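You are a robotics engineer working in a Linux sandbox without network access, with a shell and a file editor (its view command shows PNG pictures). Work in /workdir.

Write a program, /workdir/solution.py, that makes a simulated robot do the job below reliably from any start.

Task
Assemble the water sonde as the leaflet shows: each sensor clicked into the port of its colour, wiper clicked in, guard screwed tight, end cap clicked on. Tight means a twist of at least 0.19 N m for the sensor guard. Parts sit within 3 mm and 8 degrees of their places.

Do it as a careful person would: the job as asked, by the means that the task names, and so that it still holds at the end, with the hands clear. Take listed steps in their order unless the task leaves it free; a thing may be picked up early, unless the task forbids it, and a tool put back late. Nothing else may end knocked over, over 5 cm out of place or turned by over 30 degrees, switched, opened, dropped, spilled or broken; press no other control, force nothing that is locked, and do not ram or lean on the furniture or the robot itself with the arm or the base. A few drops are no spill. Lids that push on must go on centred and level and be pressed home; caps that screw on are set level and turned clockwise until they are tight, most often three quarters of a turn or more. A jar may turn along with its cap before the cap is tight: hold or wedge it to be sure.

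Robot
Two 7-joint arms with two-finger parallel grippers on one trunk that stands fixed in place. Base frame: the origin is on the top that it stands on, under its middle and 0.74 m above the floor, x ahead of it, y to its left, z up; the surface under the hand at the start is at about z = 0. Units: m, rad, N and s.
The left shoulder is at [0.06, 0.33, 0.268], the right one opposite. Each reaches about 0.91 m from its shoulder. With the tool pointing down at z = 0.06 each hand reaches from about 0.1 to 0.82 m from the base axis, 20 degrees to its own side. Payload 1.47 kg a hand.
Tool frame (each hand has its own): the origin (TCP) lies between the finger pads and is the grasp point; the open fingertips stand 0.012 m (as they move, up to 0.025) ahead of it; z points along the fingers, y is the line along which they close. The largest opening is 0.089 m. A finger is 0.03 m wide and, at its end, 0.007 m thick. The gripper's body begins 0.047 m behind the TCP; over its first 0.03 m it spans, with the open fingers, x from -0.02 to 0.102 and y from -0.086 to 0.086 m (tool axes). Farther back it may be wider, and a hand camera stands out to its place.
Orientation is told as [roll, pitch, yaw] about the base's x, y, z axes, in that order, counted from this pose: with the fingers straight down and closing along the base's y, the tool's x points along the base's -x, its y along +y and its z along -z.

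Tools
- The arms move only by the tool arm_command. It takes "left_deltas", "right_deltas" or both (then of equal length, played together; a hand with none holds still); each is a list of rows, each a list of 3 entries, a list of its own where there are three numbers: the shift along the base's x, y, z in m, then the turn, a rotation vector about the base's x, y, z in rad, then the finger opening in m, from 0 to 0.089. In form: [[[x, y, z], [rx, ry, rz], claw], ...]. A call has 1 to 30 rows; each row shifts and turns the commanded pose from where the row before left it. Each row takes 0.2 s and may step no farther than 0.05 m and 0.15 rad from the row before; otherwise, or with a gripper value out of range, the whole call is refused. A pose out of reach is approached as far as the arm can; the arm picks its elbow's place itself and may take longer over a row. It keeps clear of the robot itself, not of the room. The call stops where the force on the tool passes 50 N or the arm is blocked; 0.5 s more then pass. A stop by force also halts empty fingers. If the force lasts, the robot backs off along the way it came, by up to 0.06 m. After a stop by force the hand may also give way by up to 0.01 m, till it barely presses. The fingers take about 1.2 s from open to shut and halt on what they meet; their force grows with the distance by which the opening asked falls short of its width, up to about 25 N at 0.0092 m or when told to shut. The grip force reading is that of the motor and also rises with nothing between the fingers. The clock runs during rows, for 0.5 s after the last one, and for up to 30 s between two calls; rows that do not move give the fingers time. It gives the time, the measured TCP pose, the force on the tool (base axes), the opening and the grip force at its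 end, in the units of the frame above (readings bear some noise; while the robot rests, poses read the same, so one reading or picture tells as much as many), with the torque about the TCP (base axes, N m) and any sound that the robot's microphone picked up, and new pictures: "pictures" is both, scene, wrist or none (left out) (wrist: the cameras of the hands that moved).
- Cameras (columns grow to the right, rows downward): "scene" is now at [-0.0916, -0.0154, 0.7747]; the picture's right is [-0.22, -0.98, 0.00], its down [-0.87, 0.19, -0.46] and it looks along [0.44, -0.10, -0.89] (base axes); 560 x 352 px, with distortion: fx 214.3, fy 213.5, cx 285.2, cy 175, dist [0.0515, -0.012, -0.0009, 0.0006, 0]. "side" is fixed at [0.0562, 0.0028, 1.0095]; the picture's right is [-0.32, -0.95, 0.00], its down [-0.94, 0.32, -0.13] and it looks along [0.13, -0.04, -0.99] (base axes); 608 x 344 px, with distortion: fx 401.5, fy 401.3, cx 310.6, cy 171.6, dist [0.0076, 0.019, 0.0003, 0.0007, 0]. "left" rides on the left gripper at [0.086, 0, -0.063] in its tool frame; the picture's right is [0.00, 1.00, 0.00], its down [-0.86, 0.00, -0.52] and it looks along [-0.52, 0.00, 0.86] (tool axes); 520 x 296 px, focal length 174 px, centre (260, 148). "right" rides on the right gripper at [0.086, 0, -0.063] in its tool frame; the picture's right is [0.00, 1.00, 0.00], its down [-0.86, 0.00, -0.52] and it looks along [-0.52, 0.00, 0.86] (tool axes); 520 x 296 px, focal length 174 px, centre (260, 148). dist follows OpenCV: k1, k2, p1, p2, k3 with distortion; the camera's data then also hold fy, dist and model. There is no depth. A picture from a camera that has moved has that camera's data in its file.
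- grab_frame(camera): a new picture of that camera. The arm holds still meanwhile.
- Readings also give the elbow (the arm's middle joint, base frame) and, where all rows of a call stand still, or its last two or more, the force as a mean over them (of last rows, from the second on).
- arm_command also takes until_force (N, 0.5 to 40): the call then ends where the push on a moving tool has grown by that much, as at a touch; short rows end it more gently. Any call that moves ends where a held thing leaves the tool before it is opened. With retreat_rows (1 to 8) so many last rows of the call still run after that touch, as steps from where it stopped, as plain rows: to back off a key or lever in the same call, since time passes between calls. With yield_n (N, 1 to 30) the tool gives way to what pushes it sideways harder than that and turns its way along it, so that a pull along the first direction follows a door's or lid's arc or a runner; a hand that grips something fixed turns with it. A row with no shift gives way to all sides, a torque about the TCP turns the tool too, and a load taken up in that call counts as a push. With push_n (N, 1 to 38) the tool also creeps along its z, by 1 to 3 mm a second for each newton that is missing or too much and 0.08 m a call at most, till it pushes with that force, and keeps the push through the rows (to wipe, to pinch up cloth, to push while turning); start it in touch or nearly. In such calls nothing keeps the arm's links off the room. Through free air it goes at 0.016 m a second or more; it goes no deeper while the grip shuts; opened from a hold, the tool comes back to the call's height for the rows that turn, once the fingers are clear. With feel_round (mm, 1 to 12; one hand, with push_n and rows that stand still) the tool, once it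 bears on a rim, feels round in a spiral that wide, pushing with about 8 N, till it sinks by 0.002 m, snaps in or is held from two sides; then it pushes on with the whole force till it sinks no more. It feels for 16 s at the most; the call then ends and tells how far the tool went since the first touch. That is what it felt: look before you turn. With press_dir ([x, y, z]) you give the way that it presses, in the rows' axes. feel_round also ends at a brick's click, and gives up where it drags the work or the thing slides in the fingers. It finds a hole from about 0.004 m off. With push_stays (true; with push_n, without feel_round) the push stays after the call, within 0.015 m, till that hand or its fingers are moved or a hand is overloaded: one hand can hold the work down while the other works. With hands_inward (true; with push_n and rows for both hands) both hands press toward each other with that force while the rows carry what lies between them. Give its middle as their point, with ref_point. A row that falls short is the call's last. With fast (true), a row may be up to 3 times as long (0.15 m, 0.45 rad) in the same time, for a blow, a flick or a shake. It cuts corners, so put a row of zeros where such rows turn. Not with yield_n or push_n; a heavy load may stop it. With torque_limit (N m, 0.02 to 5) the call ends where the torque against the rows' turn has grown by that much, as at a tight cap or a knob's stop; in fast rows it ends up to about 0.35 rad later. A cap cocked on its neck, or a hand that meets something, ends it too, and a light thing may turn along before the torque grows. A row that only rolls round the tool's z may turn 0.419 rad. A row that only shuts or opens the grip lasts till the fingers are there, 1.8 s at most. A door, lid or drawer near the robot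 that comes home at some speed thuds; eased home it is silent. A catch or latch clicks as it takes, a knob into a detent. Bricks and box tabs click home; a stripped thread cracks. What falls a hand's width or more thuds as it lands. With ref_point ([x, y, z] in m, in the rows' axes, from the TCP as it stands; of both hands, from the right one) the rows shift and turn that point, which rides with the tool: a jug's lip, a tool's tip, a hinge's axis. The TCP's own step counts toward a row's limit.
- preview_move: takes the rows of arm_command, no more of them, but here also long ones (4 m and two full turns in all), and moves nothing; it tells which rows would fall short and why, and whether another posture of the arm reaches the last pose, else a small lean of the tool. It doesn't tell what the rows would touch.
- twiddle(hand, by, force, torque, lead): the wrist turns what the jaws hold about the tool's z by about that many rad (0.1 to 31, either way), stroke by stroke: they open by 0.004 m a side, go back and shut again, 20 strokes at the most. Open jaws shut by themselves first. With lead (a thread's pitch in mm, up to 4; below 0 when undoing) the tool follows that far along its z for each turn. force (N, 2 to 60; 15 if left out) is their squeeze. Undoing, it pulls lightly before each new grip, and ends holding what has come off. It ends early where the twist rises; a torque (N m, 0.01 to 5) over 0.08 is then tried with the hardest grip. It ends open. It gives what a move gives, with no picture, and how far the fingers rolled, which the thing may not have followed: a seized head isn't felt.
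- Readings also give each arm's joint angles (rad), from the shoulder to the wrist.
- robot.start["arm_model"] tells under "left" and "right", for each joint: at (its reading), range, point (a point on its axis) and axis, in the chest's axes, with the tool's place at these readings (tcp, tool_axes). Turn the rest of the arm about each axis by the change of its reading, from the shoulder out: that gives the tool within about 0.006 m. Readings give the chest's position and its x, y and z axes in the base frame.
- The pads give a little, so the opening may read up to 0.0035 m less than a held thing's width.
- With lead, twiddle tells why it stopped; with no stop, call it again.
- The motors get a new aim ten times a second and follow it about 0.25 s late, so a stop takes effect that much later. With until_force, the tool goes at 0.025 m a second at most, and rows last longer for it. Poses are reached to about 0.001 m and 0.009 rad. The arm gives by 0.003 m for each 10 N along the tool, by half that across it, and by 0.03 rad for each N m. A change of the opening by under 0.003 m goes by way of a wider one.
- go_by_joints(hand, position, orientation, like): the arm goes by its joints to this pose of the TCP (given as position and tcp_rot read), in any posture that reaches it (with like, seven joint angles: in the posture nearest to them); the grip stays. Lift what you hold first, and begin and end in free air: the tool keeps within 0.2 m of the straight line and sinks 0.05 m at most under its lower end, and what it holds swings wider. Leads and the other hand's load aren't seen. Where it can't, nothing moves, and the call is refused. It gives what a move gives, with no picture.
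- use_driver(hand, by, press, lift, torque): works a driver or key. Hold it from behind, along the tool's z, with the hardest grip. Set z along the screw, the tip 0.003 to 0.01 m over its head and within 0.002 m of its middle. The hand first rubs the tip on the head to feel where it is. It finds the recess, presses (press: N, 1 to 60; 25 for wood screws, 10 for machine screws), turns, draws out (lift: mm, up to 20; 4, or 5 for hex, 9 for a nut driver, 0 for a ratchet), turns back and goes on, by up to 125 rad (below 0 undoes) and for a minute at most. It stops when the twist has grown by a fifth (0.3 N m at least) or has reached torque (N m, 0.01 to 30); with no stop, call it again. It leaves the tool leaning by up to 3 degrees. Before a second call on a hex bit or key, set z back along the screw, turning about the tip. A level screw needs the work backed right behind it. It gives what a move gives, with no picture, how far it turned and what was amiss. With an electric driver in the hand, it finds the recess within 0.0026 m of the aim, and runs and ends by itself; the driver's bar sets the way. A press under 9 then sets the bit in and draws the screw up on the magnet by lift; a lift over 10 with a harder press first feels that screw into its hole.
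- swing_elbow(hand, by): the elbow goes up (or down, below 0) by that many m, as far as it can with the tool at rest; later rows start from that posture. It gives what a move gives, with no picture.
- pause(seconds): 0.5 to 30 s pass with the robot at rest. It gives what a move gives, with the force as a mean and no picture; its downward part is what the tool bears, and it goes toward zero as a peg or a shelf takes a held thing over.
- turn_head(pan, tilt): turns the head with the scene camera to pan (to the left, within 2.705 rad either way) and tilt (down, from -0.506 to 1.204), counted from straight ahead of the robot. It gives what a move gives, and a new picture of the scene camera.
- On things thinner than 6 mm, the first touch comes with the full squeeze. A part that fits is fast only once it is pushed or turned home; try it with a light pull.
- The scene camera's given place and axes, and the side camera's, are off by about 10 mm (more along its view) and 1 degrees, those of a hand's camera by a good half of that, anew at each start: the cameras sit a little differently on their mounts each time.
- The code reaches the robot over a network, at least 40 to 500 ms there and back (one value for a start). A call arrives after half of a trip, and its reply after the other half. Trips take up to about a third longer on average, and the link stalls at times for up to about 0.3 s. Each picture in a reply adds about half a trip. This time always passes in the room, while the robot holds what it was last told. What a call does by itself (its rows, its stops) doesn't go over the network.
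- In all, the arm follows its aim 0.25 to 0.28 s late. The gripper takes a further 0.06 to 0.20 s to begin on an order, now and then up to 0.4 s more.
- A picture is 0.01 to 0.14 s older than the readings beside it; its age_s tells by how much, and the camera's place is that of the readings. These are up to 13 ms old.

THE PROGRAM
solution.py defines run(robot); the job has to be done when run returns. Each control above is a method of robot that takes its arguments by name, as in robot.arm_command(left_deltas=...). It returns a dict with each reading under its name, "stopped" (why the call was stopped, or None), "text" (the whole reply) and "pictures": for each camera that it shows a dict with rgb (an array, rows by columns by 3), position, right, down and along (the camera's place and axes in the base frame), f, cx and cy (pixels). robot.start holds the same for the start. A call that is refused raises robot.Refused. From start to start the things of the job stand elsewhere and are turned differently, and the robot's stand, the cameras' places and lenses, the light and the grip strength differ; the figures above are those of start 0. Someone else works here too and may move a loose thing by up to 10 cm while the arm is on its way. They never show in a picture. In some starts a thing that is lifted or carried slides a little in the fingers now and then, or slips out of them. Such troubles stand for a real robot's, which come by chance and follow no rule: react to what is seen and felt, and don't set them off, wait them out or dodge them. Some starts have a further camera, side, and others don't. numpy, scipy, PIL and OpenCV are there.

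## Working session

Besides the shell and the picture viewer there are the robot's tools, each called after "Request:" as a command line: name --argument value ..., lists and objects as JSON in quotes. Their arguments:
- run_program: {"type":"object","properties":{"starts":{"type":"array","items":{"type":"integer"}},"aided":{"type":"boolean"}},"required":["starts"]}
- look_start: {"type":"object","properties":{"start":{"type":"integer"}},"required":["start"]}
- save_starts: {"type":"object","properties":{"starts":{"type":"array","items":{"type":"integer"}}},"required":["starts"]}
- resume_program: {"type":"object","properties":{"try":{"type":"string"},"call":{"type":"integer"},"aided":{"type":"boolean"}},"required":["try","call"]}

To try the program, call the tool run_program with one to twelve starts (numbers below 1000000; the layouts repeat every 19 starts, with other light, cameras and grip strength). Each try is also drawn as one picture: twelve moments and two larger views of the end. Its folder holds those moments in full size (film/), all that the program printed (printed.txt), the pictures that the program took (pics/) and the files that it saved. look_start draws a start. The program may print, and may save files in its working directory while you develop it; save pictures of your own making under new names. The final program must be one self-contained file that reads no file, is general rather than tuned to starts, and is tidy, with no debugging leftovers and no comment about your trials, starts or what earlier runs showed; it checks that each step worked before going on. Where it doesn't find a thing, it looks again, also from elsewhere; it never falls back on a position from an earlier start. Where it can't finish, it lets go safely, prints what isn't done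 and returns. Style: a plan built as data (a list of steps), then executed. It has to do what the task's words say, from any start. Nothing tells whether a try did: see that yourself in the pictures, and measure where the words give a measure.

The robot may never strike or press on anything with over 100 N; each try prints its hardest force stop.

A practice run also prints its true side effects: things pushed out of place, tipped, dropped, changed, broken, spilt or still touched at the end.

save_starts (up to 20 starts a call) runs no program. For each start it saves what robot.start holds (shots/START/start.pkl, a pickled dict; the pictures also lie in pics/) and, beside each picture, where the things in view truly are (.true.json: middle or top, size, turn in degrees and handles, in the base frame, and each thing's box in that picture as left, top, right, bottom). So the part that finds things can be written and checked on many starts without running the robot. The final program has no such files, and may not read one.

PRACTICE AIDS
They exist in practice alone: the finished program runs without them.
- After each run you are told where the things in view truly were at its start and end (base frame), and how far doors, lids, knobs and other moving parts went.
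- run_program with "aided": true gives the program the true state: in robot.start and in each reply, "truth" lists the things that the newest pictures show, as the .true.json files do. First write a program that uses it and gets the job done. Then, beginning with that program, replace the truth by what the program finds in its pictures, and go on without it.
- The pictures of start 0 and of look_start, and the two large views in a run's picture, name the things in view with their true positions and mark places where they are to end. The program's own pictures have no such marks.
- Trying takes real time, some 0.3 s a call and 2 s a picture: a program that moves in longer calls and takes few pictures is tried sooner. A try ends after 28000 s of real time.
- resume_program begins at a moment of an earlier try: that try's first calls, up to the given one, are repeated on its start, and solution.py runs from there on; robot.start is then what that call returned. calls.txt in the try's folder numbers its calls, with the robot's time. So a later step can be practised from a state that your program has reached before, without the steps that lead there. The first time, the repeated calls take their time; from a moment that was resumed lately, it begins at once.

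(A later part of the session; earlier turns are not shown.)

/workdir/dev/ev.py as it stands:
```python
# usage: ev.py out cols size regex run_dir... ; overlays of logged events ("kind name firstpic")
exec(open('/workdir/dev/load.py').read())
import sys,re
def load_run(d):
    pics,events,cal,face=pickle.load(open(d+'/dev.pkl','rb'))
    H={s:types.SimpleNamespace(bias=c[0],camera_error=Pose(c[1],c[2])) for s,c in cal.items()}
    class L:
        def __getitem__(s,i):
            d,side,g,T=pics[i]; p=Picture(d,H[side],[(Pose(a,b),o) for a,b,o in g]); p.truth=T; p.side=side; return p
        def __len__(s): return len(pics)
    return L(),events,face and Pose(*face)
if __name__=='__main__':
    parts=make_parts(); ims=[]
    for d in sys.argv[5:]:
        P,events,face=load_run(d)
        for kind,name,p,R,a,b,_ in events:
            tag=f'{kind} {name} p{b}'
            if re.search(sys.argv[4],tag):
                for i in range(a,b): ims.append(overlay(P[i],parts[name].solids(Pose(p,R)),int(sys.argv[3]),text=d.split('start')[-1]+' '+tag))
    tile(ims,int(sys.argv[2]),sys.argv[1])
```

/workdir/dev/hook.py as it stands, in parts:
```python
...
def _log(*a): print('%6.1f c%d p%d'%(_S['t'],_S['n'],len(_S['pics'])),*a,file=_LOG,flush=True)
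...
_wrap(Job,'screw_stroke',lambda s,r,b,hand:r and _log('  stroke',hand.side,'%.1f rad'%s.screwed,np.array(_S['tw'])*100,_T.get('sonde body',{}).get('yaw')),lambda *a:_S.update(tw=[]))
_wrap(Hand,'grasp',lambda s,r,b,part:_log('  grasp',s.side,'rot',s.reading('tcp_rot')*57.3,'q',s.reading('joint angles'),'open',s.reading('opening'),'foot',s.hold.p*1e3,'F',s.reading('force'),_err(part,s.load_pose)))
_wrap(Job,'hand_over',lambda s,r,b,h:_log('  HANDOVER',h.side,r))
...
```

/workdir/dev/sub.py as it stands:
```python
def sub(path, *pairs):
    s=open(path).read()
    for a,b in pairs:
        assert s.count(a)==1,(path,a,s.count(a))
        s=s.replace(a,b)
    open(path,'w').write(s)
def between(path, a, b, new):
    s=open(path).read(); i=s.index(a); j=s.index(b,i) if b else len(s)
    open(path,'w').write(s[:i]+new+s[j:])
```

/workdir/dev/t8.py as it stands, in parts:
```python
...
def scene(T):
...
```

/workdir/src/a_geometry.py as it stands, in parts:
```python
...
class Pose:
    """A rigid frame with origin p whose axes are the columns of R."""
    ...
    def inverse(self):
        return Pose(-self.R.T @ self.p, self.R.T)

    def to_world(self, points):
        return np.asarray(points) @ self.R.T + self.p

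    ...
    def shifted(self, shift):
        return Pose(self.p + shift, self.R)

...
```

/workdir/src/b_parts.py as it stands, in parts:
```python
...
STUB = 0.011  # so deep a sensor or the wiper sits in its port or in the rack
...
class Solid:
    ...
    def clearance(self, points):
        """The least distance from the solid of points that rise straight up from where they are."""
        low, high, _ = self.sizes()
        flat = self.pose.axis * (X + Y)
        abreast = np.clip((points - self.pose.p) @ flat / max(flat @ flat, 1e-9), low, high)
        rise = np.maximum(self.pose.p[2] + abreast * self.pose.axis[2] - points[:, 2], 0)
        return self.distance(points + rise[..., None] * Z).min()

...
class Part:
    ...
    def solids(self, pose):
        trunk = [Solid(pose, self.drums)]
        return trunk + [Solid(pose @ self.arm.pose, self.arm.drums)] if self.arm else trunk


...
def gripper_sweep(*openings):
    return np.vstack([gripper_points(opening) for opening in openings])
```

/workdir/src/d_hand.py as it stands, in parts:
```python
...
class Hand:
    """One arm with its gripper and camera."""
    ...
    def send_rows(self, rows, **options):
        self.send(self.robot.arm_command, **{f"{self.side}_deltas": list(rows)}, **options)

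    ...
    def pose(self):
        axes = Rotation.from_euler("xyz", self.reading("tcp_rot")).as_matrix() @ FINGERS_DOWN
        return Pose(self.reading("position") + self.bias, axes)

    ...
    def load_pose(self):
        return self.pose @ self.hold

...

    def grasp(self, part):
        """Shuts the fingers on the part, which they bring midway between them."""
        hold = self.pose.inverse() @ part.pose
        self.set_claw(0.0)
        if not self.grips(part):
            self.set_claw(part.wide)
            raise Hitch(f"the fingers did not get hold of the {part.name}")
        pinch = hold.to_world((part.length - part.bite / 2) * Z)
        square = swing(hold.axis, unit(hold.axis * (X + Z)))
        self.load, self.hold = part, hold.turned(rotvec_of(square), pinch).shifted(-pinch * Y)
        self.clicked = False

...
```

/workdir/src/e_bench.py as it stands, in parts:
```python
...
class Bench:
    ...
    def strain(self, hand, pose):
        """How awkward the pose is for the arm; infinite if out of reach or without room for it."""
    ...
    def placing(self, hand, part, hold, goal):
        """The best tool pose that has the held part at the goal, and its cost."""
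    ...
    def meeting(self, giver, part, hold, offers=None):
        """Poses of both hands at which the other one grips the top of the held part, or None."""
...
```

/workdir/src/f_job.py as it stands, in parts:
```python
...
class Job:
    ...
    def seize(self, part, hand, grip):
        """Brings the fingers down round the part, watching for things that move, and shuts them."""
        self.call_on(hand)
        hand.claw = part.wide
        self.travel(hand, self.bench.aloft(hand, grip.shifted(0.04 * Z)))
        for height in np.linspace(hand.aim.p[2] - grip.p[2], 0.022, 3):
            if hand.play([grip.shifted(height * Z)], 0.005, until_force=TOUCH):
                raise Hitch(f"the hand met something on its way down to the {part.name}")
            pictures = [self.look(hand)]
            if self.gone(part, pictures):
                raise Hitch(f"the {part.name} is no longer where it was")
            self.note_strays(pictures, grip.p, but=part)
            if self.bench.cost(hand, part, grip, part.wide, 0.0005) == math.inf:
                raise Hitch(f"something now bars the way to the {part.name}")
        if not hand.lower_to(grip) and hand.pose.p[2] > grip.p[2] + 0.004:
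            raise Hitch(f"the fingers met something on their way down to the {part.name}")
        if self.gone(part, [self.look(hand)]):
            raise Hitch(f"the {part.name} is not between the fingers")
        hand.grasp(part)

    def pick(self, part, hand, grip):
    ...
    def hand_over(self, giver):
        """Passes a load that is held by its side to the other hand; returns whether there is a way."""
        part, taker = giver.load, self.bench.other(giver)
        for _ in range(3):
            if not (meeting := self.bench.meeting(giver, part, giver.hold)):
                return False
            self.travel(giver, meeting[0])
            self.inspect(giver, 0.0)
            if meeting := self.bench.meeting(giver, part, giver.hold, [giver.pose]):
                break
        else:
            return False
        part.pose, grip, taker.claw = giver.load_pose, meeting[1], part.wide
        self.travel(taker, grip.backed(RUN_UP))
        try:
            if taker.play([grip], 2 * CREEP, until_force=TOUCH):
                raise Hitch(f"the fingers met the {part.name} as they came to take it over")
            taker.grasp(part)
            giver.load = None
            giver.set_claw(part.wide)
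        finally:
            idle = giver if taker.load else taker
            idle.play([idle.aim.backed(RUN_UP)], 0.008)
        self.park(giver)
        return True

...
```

Request:
run_program --starts '[307,314,308,312]' --aided true

```text
start 307: the program ran to its end; ended at 1125 s after 457 calls; force stops 0; side effects: none; picture: runs/019_start307/film.png
truly, at the start (base frame, m): oxygen sensor middle [0.302, 0.188, 0.058], turned -90.0 degrees; turbidity sensor middle [0.302, 0.112, 0.055], turned -90.0 degrees; acidity sensor middle [0.302, 0.226, 0.052], turned -90.0 degrees; salinity sensor middle [0.302, 0.074, 0.049], turned -90.0 degrees; wiper middle [0.302, 0.143, 0.068], turned -90.0 degrees; sensor guard middle [0.137, -0.183, 0.029], turned 85.0 degrees; end cap middle [0.397, -0.228, 0.024], turned 113.0 degrees; sonde body middle [0.302, -0.045, 0.059], turned -90.0 degrees; sonde kit board middle [0.357, -0.045, 0.013], turned -90.0 degrees; sonde leaflet middle [0.628, -0.042, 0.133], turned -92.0 degrees
truly, at the end (base frame, m): oxygen sensor middle [0.314, -0.057, 0.14], turned -101.0 degrees; turbidity sensor middle [0.314, -0.033, 0.137], turned -12.0 degrees; acidity sensor middle [0.29, -0.033, 0.134], turned -105.0 degrees; salinity sensor middle [0.29, -0.057, 0.131], turned -73.0 degrees; wiper middle [0.302, -0.052, 0.15], turned -88.0 degrees; sensor guard middle [0.302, -0.045, 0.155], turned -12.0 degrees; end cap middle [0.302, -0.045, 0.222], turned 142.0 degrees
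The sonde is assembled.

start 314: the program ran to its end; ended at 1094 s after 496 calls; force stops 0; side effects: none; picture: runs/019_start314/film.png
truly, at the start (base frame, m): oxygen sensor middle [0.302, 0.138, 0.058], turned -90.0 degrees; turbidity sensor middle [0.302, 0.062, 0.055], turned -90.0 degrees; acidity sensor middle [0.302, 0.176, 0.052], turned -90.0 degrees; salinity sensor middle [0.302, 0.024, 0.049], turned -90.0 degrees; wiper middle [0.302, 0.093, 0.068], turned -90.0 degrees; sensor guard middle [0.281, -0.496, 0.029], turned 177.0 degrees; end cap middle [0.339, -0.323, 0.024], turned -172.0 degrees; sonde body middle [0.302, -0.095, 0.059], turned -90.0 degrees; sonde kit board middle [0.357, -0.095, 0.013], turned -90.0 degrees; sonde leaflet middle [0.627, -0.095, 0.133], turned -90.0 degrees; collection tube middle [0.484, -0.15, 0.755], turned -90.0 degrees; collection tube middle [0.484, -0.19, 0.755], turned -90.0 degrees
truly, at the end (base frame, m): oxygen sensor middle [0.314, -0.107, 0.14], turned -105.0 degrees; turbidity sensor middle [0.314, -0.083, 0.137], turned 10.0 degrees; acidity sensor middle [0.29, -0.083, 0.134], turned -105.0 degrees; salinity sensor middle [0.29, -0.107, 0.131], turned -75.0 degrees; wiper middle [0.302, -0.102, 0.15], turned -89.0 degrees; sensor guard middle [0.302, -0.095, 0.155], turned -167.0 degrees; end cap middle [0.302, -0.095, 0.222], turned -127.0 degrees; sonde body middle [0.302, -0.095, 0.059], turned -90.0 degrees
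While trying to set the guard on its thread: the guard sits too badly in the fingers.
The sonde is assembled.

start 308: the program ran to its end; ended at 986 s after 469 calls; force stops 0; side effects: none; picture: runs/019_start308/film.png
truly, at the start (base frame, m): oxygen sensor middle [0.252, 0.288, 0.058], turned -90.0 degrees; turbidity sensor middle [0.252, 0.212, 0.055], turned -90.0 degrees; acidity sensor middle [0.252, 0.326, 0.052], turned -90.0 degrees; salinity sensor middle [0.252, 0.174, 0.049], turned -90.0 degrees; wiper middle [0.252, 0.243, 0.068], turned -90.0 degrees; sensor guard middle [0.186, 0.171, 0.069], turned -2.0 degrees; end cap middle [0.242, -0.268, 0.021], turned -111.0 degrees; sonde leaflet middle [0.576, 0.036, 0.133], turned -91.0 degrees; sonde body middle [0.252, 0.055, 0.059], turned -90.0 degrees; sonde kit board middle [0.307, 0.055, 0.013], turned -90.0 degrees
truly, at the end (base frame, m): oxygen sensor middle [0.264, 0.043, 0.14], turned 120.0 degrees; turbidity sensor middle [0.264, 0.067, 0.137], turned -16.0 degrees; acidity sensor middle [0.24, 0.067, 0.134], turned 120.0 degrees; salinity sensor middle [0.24, 0.043, 0.131], turned -135.0 degrees; wiper middle [0.252, 0.048, 0.15], turned -88.0 degrees; sensor guard middle [0.252, 0.055, 0.155], turned -73.0 degrees; end cap middle [0.252, 0.055, 0.222], turned -50.0 degrees
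The sonde is assembled.

start 312: the program ran to its end; ended at 910 s after 452 calls; force stops 0; side effects: none; picture: runs/019_start312/film.png
truly, at the start (base frame, m): oxygen sensor middle [0.302, 0.288, 0.058], turned -90.0 degrees; turbidity sensor middle [0.302, 0.212, 0.055], turned -90.0 degrees; acidity sensor middle [0.302, 0.326, 0.052], turned -90.0 degrees; salinity sensor middle [0.302, 0.174, 0.049], turned -90.0 degrees; wiper middle [0.302, 0.243, 0.068], turned -90.0 degrees; sensor guard middle [0.219, 0.212, 0.069], turned 139.0 degrees; end cap middle [0.398, -0.121, 0.024], turned 166.0 degrees; sonde body middle [0.302, 0.055, 0.059], turned -90.0 degrees; sonde leaflet middle [0.627, 0.055, 0.133], turned -90.0 degrees; sonde kit board middle [0.357, 0.055, 0.013], turned -90.0 degrees
truly, at the end (base frame, m): oxygen sensor middle [0.314, 0.043, 0.14], turned -105.0 degrees; turbidity sensor middle [0.314, 0.067, 0.137], turned 0.0 degrees; acidity sensor middle [0.29, 0.067, 0.134], turned -105.0 degrees; salinity sensor middle [0.29, 0.043, 0.131], turned -75.0 degrees; wiper middle [0.302, 0.048, 0.15], turned -89.0 degrees; sensor guard middle [0.302, 0.055, 0.155], turned 84.0 degrees; end cap middle [0.302, 0.055, 0.222], turned -164.0 degrees
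The sonde is assembled.
```

```bash
cd /workdir; for s in 307 314; do sed -n '/set the guard on its/,/screw the/p' runs/019_start$s/dev.log | grep -v "  see \|there" | cut -c1-215; done; grep -h "ELBOW\|FORCE\|STOP" runs/019_start3{08,12}/dev.log | cut -c1-90 | head -20
```

```text
 663.4 c273 p87 set the guard on its thread
 677.7 c279 p90   found guard at [ 137. -183.   29.] tilt 90.0 | err [ 0.1 -0.1 -0.4] T90 Y85.0
 714.0 c292 p94   grasp right rot [ -0.8 -31.6 176. ] q [ 0.1 -0.3  0.6  3.   0.7  1.   0.2] open 0.059 foot [ 49.5   0.  -25.1] F [-0.2 -0.4  0.4] at [ 137. -183.   29.] tilt 90.0 | err [ 0.3  0.6 -0.2] T90 Y85.0
 742.2 c298 p96   inspect q0.79/0.59 foot moved [-1.4 -0.  -0.6] rot 0.6 TAKEN at [ 396. -134.  290.] tilt 39.2 | err [-0.5  0.2  0.2] T39 Y14.0
 757.5 c301 p96   grasp left rot [ 11.6  37.8 138.8] q [ 0.4 -0.2  0.5  2.3  0.4  0.4 -0.2] open 0.0583 foot [  0.2  -0.  107.5] F [0.6 0.2 0. ] at [ 396. -134.  290.] tilt 39.2 | err [-0.2  0.4 -0.1] T39 Y14.0
 768.5 c305 p96   HANDOVER right True
 781.4 c310 p98   inspect q0.67/0.13 foot moved [-7.4 -0.  -1. ] rot -4.5 TAKEN at [301. -41. 287.] tilt 4.3 | err [ 1.  -0.4  0.1] T5 Y-19.0
 797.3 c315 p100   inspect q0.76/0.78 foot moved [-1.7 -0.  -0.3] rot -2.0  at [301. -44. 286.] tilt 0.2 | err [ 0.4 -0.5  0.2] T1 Y-19.0
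 814.1 c320 p102   inspect q0.77/0.80 foot moved [-1.2  0.   0.3] rot -1.1  at [302. -44. 287.] tilt 0.2 | err [ 0.6 -1.2  0.6] T1 Y-19.0
 830.1 c326 p102   put True [0.  0.  3.6] F [ 0.6 -1.4 -1.6] at [302. -45. 159.] tilt 0.3 | err [ 0.1 -0.2  0.1] T0 Y-19.0
 835.3 c328 p102 screw the guard tight
 592.8 c272 p87 set the guard on its thread
 609.9 c279 p90   found guard at [ 281. -495.   29.] tilt 90.0 | err [ 0.1  0.7 -0.3] T90 Y177.0
 645.2 c293 p94   grasp right rot [ 0.3 -0.3 88.3] q [-0.6 -0.2 -0.   2.9 -0.   0.4  1. ] open 0.0589 foot [-56.5   0.    2.7] F [ 0.9 -0.2  0.2] at [ 282. -495.   29.] tilt 90.0 | err [-0.1  0.6 -0.2] T90 Y178.0
 674.5 c299 p96   inspect q0.64/0.61 foot moved [ 0.9 -0.   0.2] rot 0.8  at [ 348. -118.  292.] tilt 39.2 | err [ 0.1 -1.3 -1. ] T39 Y-75.0
 690.2 c302 p96   grasp left rot [  14.5  -36.9 -170. ] q [0.4 0.3 0.4 1.5 0.5 1.6 0.9] open 0.0594 foot [ -1.2   0.  105.8] F [-1.7  3.1  1. ] at [ 348. -119.  291.] tilt 39.2 | err [ 0.4  0.2 -0.5] T39 Y-75.0
 700.5 c307 p96   HANDOVER right True
 700.5 c307 p96 HITCH the guard sits too badly in the fingers
 722.1 c314 p98   inspect q0.74/0.70 foot moved [-1.4  0.  -0.5] rot -0.9  at [413.  74. 285.] tilt 0.3 | err [ 0.9 -0.4 -0.8] T0 Y-124.0
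 741.5 c321 p98   put True [-0.5 -0.  -0.2] F [-0.3  0.9 -2.3] at [412.  75.  69.] tilt 0.3 | err [ 0.5 -0.1 -0.2] T1 Y-124.0
 750.4 c324 p98   UNLOADED left
 755.4 c325 p98 set the guard on its thread
 767.3 c331 p101   found guard at [411.  76.  68.] tilt 0.0 | err [ 0.3 -0.2 -1.4] T0 Y-125.0
 789.0 c345 p105   grasp left rot [ -0.3  -0.2 150.1] q [ 0.4  0.1  0.3  2.3 -0.   0.8  0.1] open 0.0591 foot [  0.    0.  106.4] F [0.4 1.5 0.9] at [411.  75.  68.] tilt 0.3 | err [ 0.1  0.2 -1.2] T0 Y-125.0
 801.6 c348 p105    ELBOW right [-0.1188, -0.1632, 0.4376]
 806.8 c351 p107   inspect q0.77/0.72 foot moved [-0.8 -0.  -1. ] rot -0.8  at [303. -96. 286.] tilt 0.2 | err [-0.1  0.3 -1.3] T0 Y-170.0
 822.0 c357 p107   put True [-0.1 -0.   2.5] F [ 0.5 -1.  -2.6] at [302. -95. 158.] tilt 0.0 | err [-0.1  0.2 -1.1] T0 Y-170.0
 826.7 c359 p107 screw the guard tight
 236.8 c107 p40    ELBOW left [-0.106, 0.1827, 0.4691]
 237.8 c108 p40    ELBOW left [-0.106, 0.1827, 0.4691]
 240.6 c110 p41    ELBOW left [-0.1024, 0.1908, 0.4738]
 243.6 c112 p42    ELBOW left [-0.0932, 0.2037, 0.4913]
 244.9 c114 p43    ELBOW left [-0.0932, 0.2037, 0.4913]
 246.9 c115 p43    ELBOW left [-0.0859, 0.2034, 0.4953]
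 248.1 c116 p43    ELBOW left [-0.0839, 0.2067, 0.496]
 249.2 c117 p43    ELBOW left [-0.0846, 0.2079, 0.5009]
 250.4 c118 p43    ELBOW left [-0.0786, 0.2066, 0.5006]
 252.1 c120 p44    ELBOW left [-0.0788, 0.2069, 0.4961]
 253.6 c121 p44    ELBOW left [-0.088, 0.2, 0.4915]
 479.1 c228 p76    ELBOW left [-0.1137, 0.1665, 0.4457]
 480.1 c229 p76    ELBOW left [-0.1137, 0.1665, 0.4457]
 482.9 c231 p77    ELBOW left [-0.1137, 0.1665, 0.4457]
 485.8 c233 p78    ELBOW left [-0.109, 0.1712, 0.4561]
 487.0 c235 p79    ELBOW left [-0.109, 0.1712, 0.4561]
 489.0 c236 p79    ELBOW left [-0.1048, 0.1762, 0.4601]
 490.3 c237 p79    ELBOW left [-0.1058, 0.1755, 0.46]
 491.5 c238 p79    ELBOW left [-0.1041, 0.1777, 0.4648]
 492.6 c239 p79    ELBOW left [-0.1013, 0.1779, 0.465]
```

```bash
cd /workdir; cat > dev/t23.py <<'E'
exec(open('/workdir/dev/t18.py').read())
P,events,face=load_run('runs/019_start314'); job=scene(P[len(P)-1].truth); b=job.bench
ev=[e for e in events if e[0]=='held' and e[5]==98][0]
for q in job.parts.values(): q.pose=Pose(*ev[6][q.name]); q.seated=q.plunge==STUB; print(q.name,q.pose.p*1e3,q.pose.axis)
g=b.parts['guard']; L=job.hands[0]; tool=P[97].grippers[0][0]; hold=tool.inverse()@Pose(ev[2],ev[3]); print(hold.p,hold.R)
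t,c=b.placing(L,g,hold,g.seat); print(c)
pts=t.to_world(gripper_sweep(g.width,g.loose)); print([round(s.clearance(pts)*1e3,1) for s in b.solids(g)], b.strain(L,t))
E
OMP_NUM_THREADS=1 python dev/t23.py; sed -n 300,310p runs/019_start314/calls.txt | cut -c1-150
```

```text
green sensor [ 290.44 -106.48   97.38] [-0. -0.  1.]
red sensor [290.46 -83.13  97.38] [-0. -0.  1.]
yellow sensor [313.77 -83.12  97.38] [ 0. -0.  1.]
blue sensor [ 313.71 -106.46   97.38] [ 0. -0.  1.]
wiper [302.09 -94.8   97.38] [-0. -0.  1.]
guard [ 317.19 -139.17  246.26] [0.52 0.35 0.78]
end cap [ 339.74 -322.8    10.81] [-0.  0.  1.]
[-0.    0.    0.11] [[-0.13 -0.99 -0.  ]
 [-0.99  0.13  0.  ]
 [ 0.    0.   -1.  ]]
inf
[np.float64(185.7), np.float64(347.2), np.float64(202.3), np.float64(72.7), np.float64(168.9), np.float64(185.7), np.float64(207.6), np.float64(233.7), np.float64(262.7), np.float64(20.6), np.float64(15.7), np.float64(12.1), np.float64(11.5), np.float64(22.3), np.float64(8.5), np.float64(225.3)] inf
300 683.9 s arm_command
301 688.3 s arm_command
302 690.2 s arm_command
303 691.8 s arm_command
304 694.4 s arm_command
305 698.0 s arm_command
306 699.2 s arm_command
307 700.5 s go_by_joints
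308 703.1 s pause
309 705.2 s pause
310 710.0 s arm_command
```

```bash
cd /workdir; python - <<'E'
exec(open('dev/sub.py').read())
sub('src/d_hand.py',('''    def grasp(self, part):
        """Shuts the fingers on the part, which they bring midway between them."""
        hold = self.pose.inverse() @ part.pose
''','''    def grasp(self, part, pose):
        """Shuts the fingers on the part at this pose; they bring it midway between them."""
        hold = self.pose.inverse() @ pose
'''))
sub('src/f_job.py',("        hand.grasp(part)\n","        hand.grasp(part, part.pose)\n"),("taker.grasp(part)","taker.grasp(part, giver.load_pose)"),
("        part.pose, grip, taker.claw = giver.load_pose, meeting[1], part.wide\n","        grip, taker.claw = meeting[1], part.wide\n"))
sub('dev/hook.py',("lambda s,r,b,part:_log('  grasp'","lambda s,r,b,part,*a:_log('  grasp'"))
import glob,re
for f in sorted(glob.glob('runs/*/dev.log')+glob.glob('runs/00[5-9]*/printed.txt')):
    E=[eval(m) for m in re.findall(r'ELBOW \w+ (\[.*?\])',open(f).read())]
    if E and abs((e:=min(E,key=lambda e:abs(e[1])))[1])<0.185: print(f[5:17],e,end='; ')
E
grep -il "robot itself" runs/*/*.txt | head; ls runs/008_start1; cat > dev/exp5.py <<'E'


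import random as _rnd
_play=Hand.play
def _p(self,poses,stride=0.04,**o):
    part=self.load
    if 'victims' not in _S: _S['victims']=[_rnd.choice(list(_N)[:4]),_rnd.choice(['wiper','guard','guard']),'end cap']
    if part and stride==0.04 and len(poses)>3 and part.name in _S['victims']:
        _S['victims'].remove(part.name)
        rows=self.rows(poses,stride); k=_rnd.choice([1,2,_rnd.randint(1,min(len(rows),25)),_rnd.randint(1,min(len(rows),25))])
        self.send_rows([r[0] for r in rows[:k]]+[[[0,0,0],[0,0,0],part.width+0.006]]*2); self.aim=rows[k-1][1]
        _log('DROP',part.name,k,len(rows),self.load_pose.p*1e3)
        return _play(self,[self.aim.shifted(0.001*Z)]*8)
    return _play(self,poses,stride,**o)
Hand.play=_p
E
dev/build.sh dev/hook.py dev/exp5.py
```

```text
013_start9/d [-0.1156, 0.1767, 0.4496]; 014_start1/d [-0.0977, 0.1792, 0.4712]; 014_start10/ [-0.1526, -0.1729, 0.4076]; 014_start12/ [-0.0991, 0.184, 0.4743]; 014_start6/d [-0.1271, 0.1827, 0.4454]; 014_start8/d [-0.1371, 0.1798, 0.4365]; 015_start4/d [-0.1181, 0.1684, 0.4429]; 018_start304 [-0.0726, -0.1499, 0.4628]; 018_start305 [-0.1323, 0.1741, 0.4372]; 018_start306 [-0.1092, 0.1806, 0.4596]; 018_start308 [-0.0436, 0.0935, 0.4079]; 018_start313 [-0.1111, 0.1715, 0.4469]; 018_start322 [-0.0774, 0.1433, 0.4536]; 019_start308 [-0.088, 0.1266, 0.4284]; 019_start312 [-0.128, 0.1789, 0.4406]; 019_start314 [-0.1188, -0.1632, 0.4376]; calls.txt
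film
film.png
pics
printed.txt
solution.py
1765 solution.py
```

Request:
run_program --starts '[5,7,9,11,13,15]' --aided true

```text
start 5: the program ran to its end; ended at 879 s after 355 calls; force stops 0; side effects: none; picture: runs/020_start5/film.png
truly, at the start (base frame, m): oxygen sensor middle [0.252, 0.238, 0.058], turned -90.0 degrees; turbidity sensor middle [0.252, 0.162, 0.055], turned -90.0 degrees; acidity sensor middle [0.252, 0.276, 0.052], turned -90.0 degrees; salinity sensor middle [0.252, 0.124, 0.049], turned -90.0 degrees; wiper middle [0.252, 0.193, 0.068], turned -90.0 degrees; sensor guard middle [0.274, -0.127, 0.069], turned 149.0 degrees; end cap middle [0.272, -0.283, 0.024], turned 33.0 degrees; sonde leaflet middle [0.577, 0.01, 0.133], turned -89.0 degrees; sonde body middle [0.252, 0.005, 0.059], turned -90.0 degrees; sonde kit board middle [0.307, 0.005, 0.013], turned -90.0 degrees
truly, at the end (base frame, m): oxygen sensor middle [0.264, -0.007, 0.14], turned -90.0 degrees; turbidity sensor middle [0.264, 0.017, 0.137], turned 0.0 degrees; acidity sensor middle [0.24, 0.017, 0.134], turned -110.0 degrees; salinity sensor middle [0.24, -0.007, 0.131], turned -75.0 degrees; wiper middle [0.252, -0.002, 0.15], turned -89.0 degrees; sensor guard middle [0.097, -0.094, 0.03], turned 172.0 degrees; end cap middle [0.272, -0.283, 0.024], turned 33.0 degrees
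While trying to click the red sensor into the red port: the red sensor slipped out of the fingers.
While trying to set the guard on its thread: the guard slipped out of the fingers.
While trying to set the guard on its thread: the left hand fell short: out of reach.
While trying to set the guard on its thread: the left hand fell short: out of reach.
While trying to set the guard on its thread: the left hand fell short: out of reach.
While trying to set the guard on its thread: the left hand fell short: out of reach.
While trying to set the guard on its thread: the left hand fell short: out of reach.
While trying to set the guard on its thread: the left hand fell short: out of reach.
Not done: set the guard on its thread; screw the guard tight; click the end cap on; take the hands away.

start 7: the program ran to its end; ended at 1692 s after 764 calls; force stops 0; side effects: none; picture: runs/020_start7/film.png
truly, at the start (base frame, m): oxygen sensor middle [0.252, 0.238, 0.058], turned -90.0 degrees; turbidity sensor middle [0.252, 0.162, 0.055], turned -90.0 degrees; acidity sensor middle [0.252, 0.276, 0.052], turned -90.0 degrees; salinity sensor middle [0.252, 0.124, 0.049], turned -90.0 degrees; wiper middle [0.252, 0.193, 0.068], turned -90.0 degrees; sensor guard middle [0.339, -0.275, 0.069], turned -78.0 degrees; end cap middle [0.169, -0.233, 0.024], turned -41.0 degrees; sonde leaflet middle [0.577, 0.005, 0.133], turned -90.0 degrees; sonde body middle [0.252, 0.005, 0.059], turned -90.0 degrees; sonde kit board middle [0.307, 0.005, 0.013], turned -90.0 degrees
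truly, at the end (base frame, m): oxygen sensor middle [0.252, 0.238, 0.058], turned -90.0 degrees; turbidity sensor middle [0.252, 0.162, 0.055], turned -90.0 degrees; acidity sensor middle [-0.04, 0.161, 0.007], turned 20.0 degrees; salinity sensor middle [0.24, -0.007, 0.131], turned -75.0 degrees; wiper middle [0.252, 0.193, 0.068], turned -90.0 degrees; sensor guard middle [0.387, -0.266, 0.069], turned -78.0 degrees; end cap middle [0.169, -0.233, 0.024], turned -41.0 degrees
While trying to click the red sensor into the red port: the red sensor slipped out of the fingers.
While trying to click the red sensor into the red port: the red sensor is nowhere to be seen.
While trying to click the red sensor into the red port: the red sensor is nowhere to be seen.
While trying to click the red sensor into the red port: the red sensor is nowhere to be seen.
While trying to click the red sensor into the red port: the red sensor is nowhere to be seen.
While trying to click the red sensor into the red port: the red sensor is nowhere to be seen.
While trying to click the red sensor into the red port: the red sensor is nowhere to be seen.
Not done: click the red sensor into the red port; click the yellow sensor into the yellow port; click the blue sensor into the blue port; click the wiper in; point the wiper as in the leaflet; set the guard on its thread; screw the guard tight; click the end cap on; take the hands away.

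start 9: the program ran to its end; ended at 1592 s after 687 calls; force stops 0; side effects: none; picture: runs/020_start9/film.png
truly, at the start (base frame, m): oxygen sensor middle [0.302, 0.288, 0.058], turned -90.0 degrees; turbidity sensor middle [0.302, 0.212, 0.055], turned -90.0 degrees; acidity sensor middle [0.302, 0.326, 0.052], turned -90.0 degrees; salinity sensor middle [0.302, 0.174, 0.049], turned -90.0 degrees; wiper middle [0.302, 0.243, 0.068], turned -90.0 degrees; sensor guard middle [0.333, -0.097, 0.069], turned 126.0 degrees; end cap middle [0.204, -0.193, 0.022], turned 55.0 degrees; sonde leaflet middle [0.626, 0.026, 0.133], turned -91.0 degrees; sonde body middle [0.302, 0.055, 0.059], turned -90.0 degrees; sonde kit board middle [0.357, 0.055, 0.013], turned -90.0 degrees
truly, at the end (base frame, m): oxygen sensor middle [0.302, 0.288, 0.058], turned -90.0 degrees; turbidity sensor middle [0.039, 0.105, 0.007], turned -160.0 degrees; acidity sensor middle [0.29, 0.067, 0.134], turned -105.0 degrees; salinity sensor middle [0.29, 0.043, 0.131], turned -60.0 degrees; wiper middle [0.302, 0.243, 0.068], turned -90.0 degrees; sensor guard middle [0.333, -0.097, 0.069], turned 126.0 degrees; end cap middle [0.204, -0.193, 0.022], turned 55.0 degrees
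While trying to click the yellow sensor into the yellow port: the yellow sensor slipped out of the fingers.
While trying to click the yellow sensor into the yellow port: the yellow sensor is nowhere to be seen.
While trying to click the yellow sensor into the yellow port: the yellow sensor is nowhere to be seen.
While trying to click the yellow sensor into the yellow port: the yellow sensor is nowhere to be seen.
While trying to click the yellow sensor into the yellow port: the yellow sensor is nowhere to be seen.
While trying to click the yellow sensor into the yellow port: the yellow sensor is nowhere to be seen.
While trying to click the yellow sensor into the yellow port: the yellow sensor is nowhere to be seen.
Not done: click the yellow sensor into the yellow port; click the blue sensor into the blue port; click the wiper in; point the wiper as in the leaflet; set the guard on its thread; screw the guard tight; click the end cap on; take the hands away.

start 11: the program ran to its end; ended at 1261 s after 547 calls; force stops 0; side effects: none; picture: runs/020_start11/film.png
truly, at the start (base frame, m): oxygen sensor middle [0.252, 0.138, 0.058], turned -90.0 degrees; turbidity sensor middle [0.252, 0.062, 0.055], turned -90.0 degrees; acidity sensor middle [0.252, 0.176, 0.052], turned -90.0 degrees; salinity sensor middle [0.252, 0.024, 0.049], turned -90.0 degrees; wiper middle [0.252, 0.093, 0.068], turned -90.0 degrees; sensor guard middle [0.322, -0.291, 0.069], turned -180.0 degrees; end cap middle [0.205, -0.416, 0.021], turned 152.0 degrees; sonde body middle [0.252, -0.095, 0.059], turned -90.0 degrees; sonde leaflet middle [0.577, -0.095, 0.133], turned -90.0 degrees; sonde kit board middle [0.307, -0.095, 0.013], turned -90.0 degrees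; collection tube middle [0.434, -0.19, 0.755], turned -90.0 degrees; collection tube middle [0.434, -0.15, 0.755], turned -90.0 degrees; collection tube middle [0.434, -0.23, 0.755], turned -90.0 degrees; collection tube middle [0.434, -0.27, 0.755], turned -90.0 degrees
truly, at the end (base frame, m): oxygen sensor middle [0.264, -0.107, 0.14], turned -89.0 degrees; turbidity sensor middle [0.264, -0.083, 0.137], turned 0.0 degrees; acidity sensor middle [0.24, -0.083, 0.134], turned -105.0 degrees; salinity sensor middle [0.24, -0.107, 0.131], turned -75.0 degrees; wiper middle [0.252, -0.102, 0.15], turned -88.0 degrees; sensor guard middle [0.252, -0.095, 0.155], turned -169.0 degrees; end cap middle [0.252, -0.095, 0.222], turned -107.0 degrees; extraction kit board middle [0.539, -0.425, 0.727], turned -90.0 degrees
While trying to click the blue sensor into the blue port: the blue sensor slipped out of the fingers.
While trying to set the guard on its thread: the guard slipped out of the fingers.
While trying to click the end cap on: the end cap slipped out of the fingers.
The sonde is assembled.

start 13: the program ran to its end; ended at 1769 s after 641 calls; force stops 0; side effects: none; picture: runs/020_start13/film.png
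truly, at the start (base frame, m): oxygen sensor middle [0.302, 0.238, 0.058], turned -90.0 degrees; turbidity sensor middle [0.302, 0.162, 0.055], turned -90.0 degrees; acidity sensor middle [0.302, 0.276, 0.052], turned -90.0 degrees; salinity sensor middle [0.302, 0.124, 0.049], turned -90.0 degrees; wiper middle [0.302, 0.193, 0.068], turned -90.0 degrees; sensor guard middle [0.346, -0.137, 0.069], turned -8.0 degrees; end cap middle [0.337, -0.251, 0.024], turned -21.0 degrees; sonde leaflet middle [0.627, 0.005, 0.133], turned -90.0 degrees; sonde body middle [0.302, 0.005, 0.059], turned -90.0 degrees; sonde kit board middle [0.357, 0.005, 0.013], turned -90.0 degrees
truly, at the end (base frame, m): oxygen sensor middle [0.314, -0.007, 0.14], turned -127.0 degrees; turbidity sensor middle [0.314, 0.017, 0.137], turned 0.0 degrees; acidity sensor middle [0.291, 0.017, 0.134], turned -105.0 degrees; salinity sensor middle [0.291, -0.007, 0.131], turned -76.0 degrees; wiper middle [0.303, -0.002, 0.15], turned -88.0 degrees; sensor guard middle [0.302, 0.005, 0.155], turned 43.0 degrees; end cap middle [0.302, 0.005, 0.222], turned 28.0 degrees
While trying to click the blue sensor into the blue port: the blue sensor slipped out of the fingers.
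While trying to click the wiper in: the wiper slipped out of the fingers.
While trying to click the wiper in: the wiper does not go down into place.
While trying to click the end cap on: the end cap slipped out of the fingers.
The sonde is assembled.

start 15: the program ran to its end; ended at 2557 s after 1034 calls; force stops 0; side effects: sonde guard was dropped, not set down; picture: runs/020_start15/film.png
truly, at the start (base frame, m): oxygen sensor middle [0.302, 0.238, 0.058], turned -90.0 degrees; turbidity sensor middle [0.302, 0.162, 0.055], turned -90.0 degrees; acidity sensor middle [0.302, 0.276, 0.052], turned -90.0 degrees; salinity sensor middle [0.302, 0.124, 0.049], turned -90.0 degrees; wiper middle [0.302, 0.193, 0.068], turned -90.0 degrees; sensor guard middle [0.393, -0.243, 0.069], turned 137.0 degrees; end cap middle [0.267, -0.211, 0.024], turned 120.0 degrees; sonde leaflet middle [0.627, 0.005, 0.133], turned -90.0 degrees; sonde body middle [0.302, 0.005, 0.059], turned -90.0 degrees; sonde kit board middle [0.357, 0.005, 0.013], turned -90.0 degrees
truly, at the end (base frame, m): oxygen sensor middle [0.313, -0.007, 0.14], turned -105.0 degrees; turbidity sensor middle [0.313, 0.016, 0.137], turned 0.0 degrees; acidity sensor middle [0.29, 0.016, 0.134], turned -105.0 degrees; salinity sensor middle [0.29, -0.007, 0.131], turned -75.0 degrees; wiper middle [0.302, -0.002, 0.15], turned -87.0 degrees; sensor guard middle [0.302, 0.005, 0.155], turned 13.0 degrees; end cap middle [0.522, -0.143, 0.028], turned -173.0 degrees
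While trying to click the red sensor into the red port: the red sensor slipped out of the fingers.
While trying to set the guard on its thread: the guard slipped out of the fingers.
While trying to set the guard on its thread: the guard slipped out of the fingers.
While trying to click the end cap on: the end cap slipped out of the fingers.
While trying to click the end cap on: the end cap is nowhere to be seen.
While trying to click the end cap on: the end cap is nowhere to be seen.
While trying to click the end cap on: the end cap is nowhere to be seen.
While trying to click the end cap on: the end cap is nowhere to be seen.
While trying to click the end cap on: the end cap lies where no hand can grip it well.
While trying to click the end cap on: the end cap lies where no hand can grip it well.
Not done: click the end cap on; take the hands away.
```

```bash
cd /workdir; for s in 5 7 9 11 13 15; do echo == $s; awk '/DROP/{n=0;print;w=1} w&&/found/{print;w=0} /HANDOVER|UNLOADED|FEEL|FORCE|FAST/{print}' runs/020_start$s/dev.log | cut -c1-125 | sed 's/ c[0-9]* p[0-9]*//' | head -14; done; echo; sed -n '/DROP guard/,$p' runs/020_start5/dev.log | grep -v "see\|set the" | cut -c1-260 | head -8;  sed -n '/DROP wiper/,/UNLOADED/p' runs/020_start13/dev.log | grep  "grasp\|inspect\|put" | cut -c1-200 | head -12
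```

```text
== 5
 297.8 DROP red sensor 3 16 [251.9 276.9 141.4]
 322.4   found red sensor at [252. 276.  51.] tilt 0.0 | err [ 0.5  0.5 -0.6] T0 Y-95.0
 724.2 DROP guard 13 16 [261.2 -22.  225.3]
== 7
 305.7 DROP red sensor 1 16 [253.  276.3  66.8]
== 9
 366.7 DROP yellow sensor 5 21 [305.7 204.7 186.6]
== 11
 484.2 DROP blue sensor 2 12 [253.6 138.4 110.7]
 509.9   found blue sensor at [252. 138.  58.] tilt 0.0 | err [-0.3 -0.1  0.3] T0 Y-74.0
 738.1 DROP guard 7 20 [ 321.1 -262.1  218.5]
 792.2   found guard at [ 278. -191.   50.] tilt 78.9 | err [-0.6  0.   0.8] T80 Y-152.0
 880.7   HANDOVER right True
1166.8 DROP end cap 22 23 [253.6 -95.6 234.2]
1190.3   found end cap at [251. -95. 223.] tilt 0.0 | err [-0.9 -0.4 -0.2] T0 Y-107.0
== 13
 520.5 DROP blue sensor 12 15 [326.1  49.8 198. ]
 567.4   found blue sensor at [359.  73.  28.] tilt 105.0 | err [0.2 0.1 0.3] T105 Y-40.0
 628.0   HANDOVER left False
 683.6   UNLOADED left
 798.3   HANDOVER left True
 919.1 DROP wiper 1 14 [303.  199.7  65.9]
 947.4   found wiper at [295. 187.  61.] tilt 11.1 yaw -113 | err [-1.   1.1 -6.6] T11 Y-89.0
1032.0   FEEL [-4.8 -0.2 -5.3] F [8.9 0.  4.8] at [296.  -3. 145.] tilt 1.7 yaw -91 | err [-5.7 -0.8 -6.8] T4 Y-60.
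1060.8   FEEL [-5.3  1.6  4. ] F [-0.7  0.5  1.1] at [299.  -1. 154.] tilt 2.4 yaw -91 | err [-3.6 -0.3 -6.5] T3 Y-
1108.7   FEEL [-1.3  1.6 -4.9] F [1.9 8.1 8.9] at [301.  -1. 146.] tilt 0.7 yaw -93 | err [-4.3  0.6 -6.4] T1 Y-62.
1161.4   UNLOADED left
1272.9   FEEL [-1.2 -0.3 -1.1] F [-2.5  1.9  1.5] at [302.  -3. 149.] tilt 0.5 yaw -91 | err [-1.   0.3 -0.6] T0 Y-
1631.0 DROP end cap 6 17 [ 346.1 -212.6  229.3]
1674.5   found end cap at [ 351. -169.   25.] tilt 0.0 | err [ 1.6 -0.3  0.6] T0 Y-2.0
== 15
 310.5 DROP red sensor 2 15 [302.2 275.9 105.1]
 334.7   found red sensor at [302. 276.  52.] tilt 0.0 | err [-0.2  0.2 -0.3] T0 Y-90.0
 751.7 DROP guard 15 18 [328.9 -34.2 223.4]
 798.0   found guard at [ 301. -153.   38.] tilt 90.0 | err [ 0.3 -0.7 -1.5] T90 Y61.0
1003.1   HANDOVER right True
1315.3 DROP end cap 11 14 [305.9 -36.  237.2]
2521.2   found end cap at [ 522. -143.   26.] tilt 49.6 | err [-0.  -0.2 -1.9] T49 Y-173.0

 724.2 c313 p99 DROP guard 13 16 [261.2 -22.  225.3]
 727.8 c314 p99 HITCH the guard slipped out of the fingers
 769.4 c326 p102     left h row 30 (row 30: the arm would meet the other arm; short by 0.033 m and 0.0 rad)
 769.4 c326 p102 HITCH the left hand fell short: out of reach
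 788.9 c331 p102     left h row 30 (row 30: the arm would meet the other arm; short by 0.036 m and 0.0 rad)
 788.9 c331 p102 HITCH the left hand fell short: out of reach
 808.5 c336 p102     left h row 30 (row 30: the arm would meet the other arm; short by 0.034 m and 0.0 rad)
 808.5 c336 p102 HITCH the left hand fell short: out of reach
 980.4 c349 p110   grasp left rot [-6.4 -9.1 83. ] q [ 0.5 -0.6  0.2  2.9 -0.1  0.8 -1. ] open 0.0148 foot [ -0.   -0.  114.3] F [ 0.1  0.2 -0.5] at [295. 187.  61.] tilt 11.1 yaw -113 | err [-1.1  1.
 996.1 c355 p112   inspect q0.50/0.67 foot moved [-1.6 -0.   3.4] rot -0.2  at [306.   0. 257.] tilt 0.3 yaw -89 | err [-3.1 -0.7 -6.8] T1 Y-66.0
1014.4 c361 p112   put True [-0.5  0.4 -5.2] F [-0.9  0.7  0.5] at [302.  -2. 145.] tilt 0.3 yaw -90 | err [-2.8 -0.3 -6.7] T0 Y-66.0
1044.2 c367 p114   inspect q0.51/0.60 foot moved [2.2 0.  1.4] rot 1.4  at [295.  -2. 254.] tilt 1.9 yaw -91 | err [-4.1 -0.2 -6.7] T1 Y-61.0
1053.2 c369 p114   put True [-8.3  0.5 49.1] F [-0.1  1.3  1. ] at [296.  -2. 200.] tilt 1.9 yaw -91 | err [-3.9  0.7 -6.4] T2 Y-61.0
1072.8 c375 p116   inspect q0.64/0.68 foot moved [0.6 0.  2.3] rot 0.2  at [302.  -3. 258.] tilt 0.2 yaw -90 | err [-3.3 -0.1 -7.1] T1 Y-60.0
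1091.3 c381 p116   put True [-0.8  1.2 -4.9] F [0.8 2.2 1.8] at [302.  -2. 146.] tilt 0.4 yaw -90 | err [-3.9 -0.7 -6.4] T0 Y-60.0
1131.5 c389 p118   inspect q0.72/0.48 foot moved [ 3.  -0.  -2.6] rot 0.5 TAKEN at [309. 190. 256.] tilt 1.0 yaw -47 | err [-0.6 -3.8 -3.9] T1 Y-16.0
1153.4 c396 p118   put True [ 0.6 -1.  -3.8] F [-0.1  0.5  0.7] at [309. 194.  64.] tilt 0.7 yaw -47 | err [-0.4 -4.  -3.5] T1 Y-16.0
```

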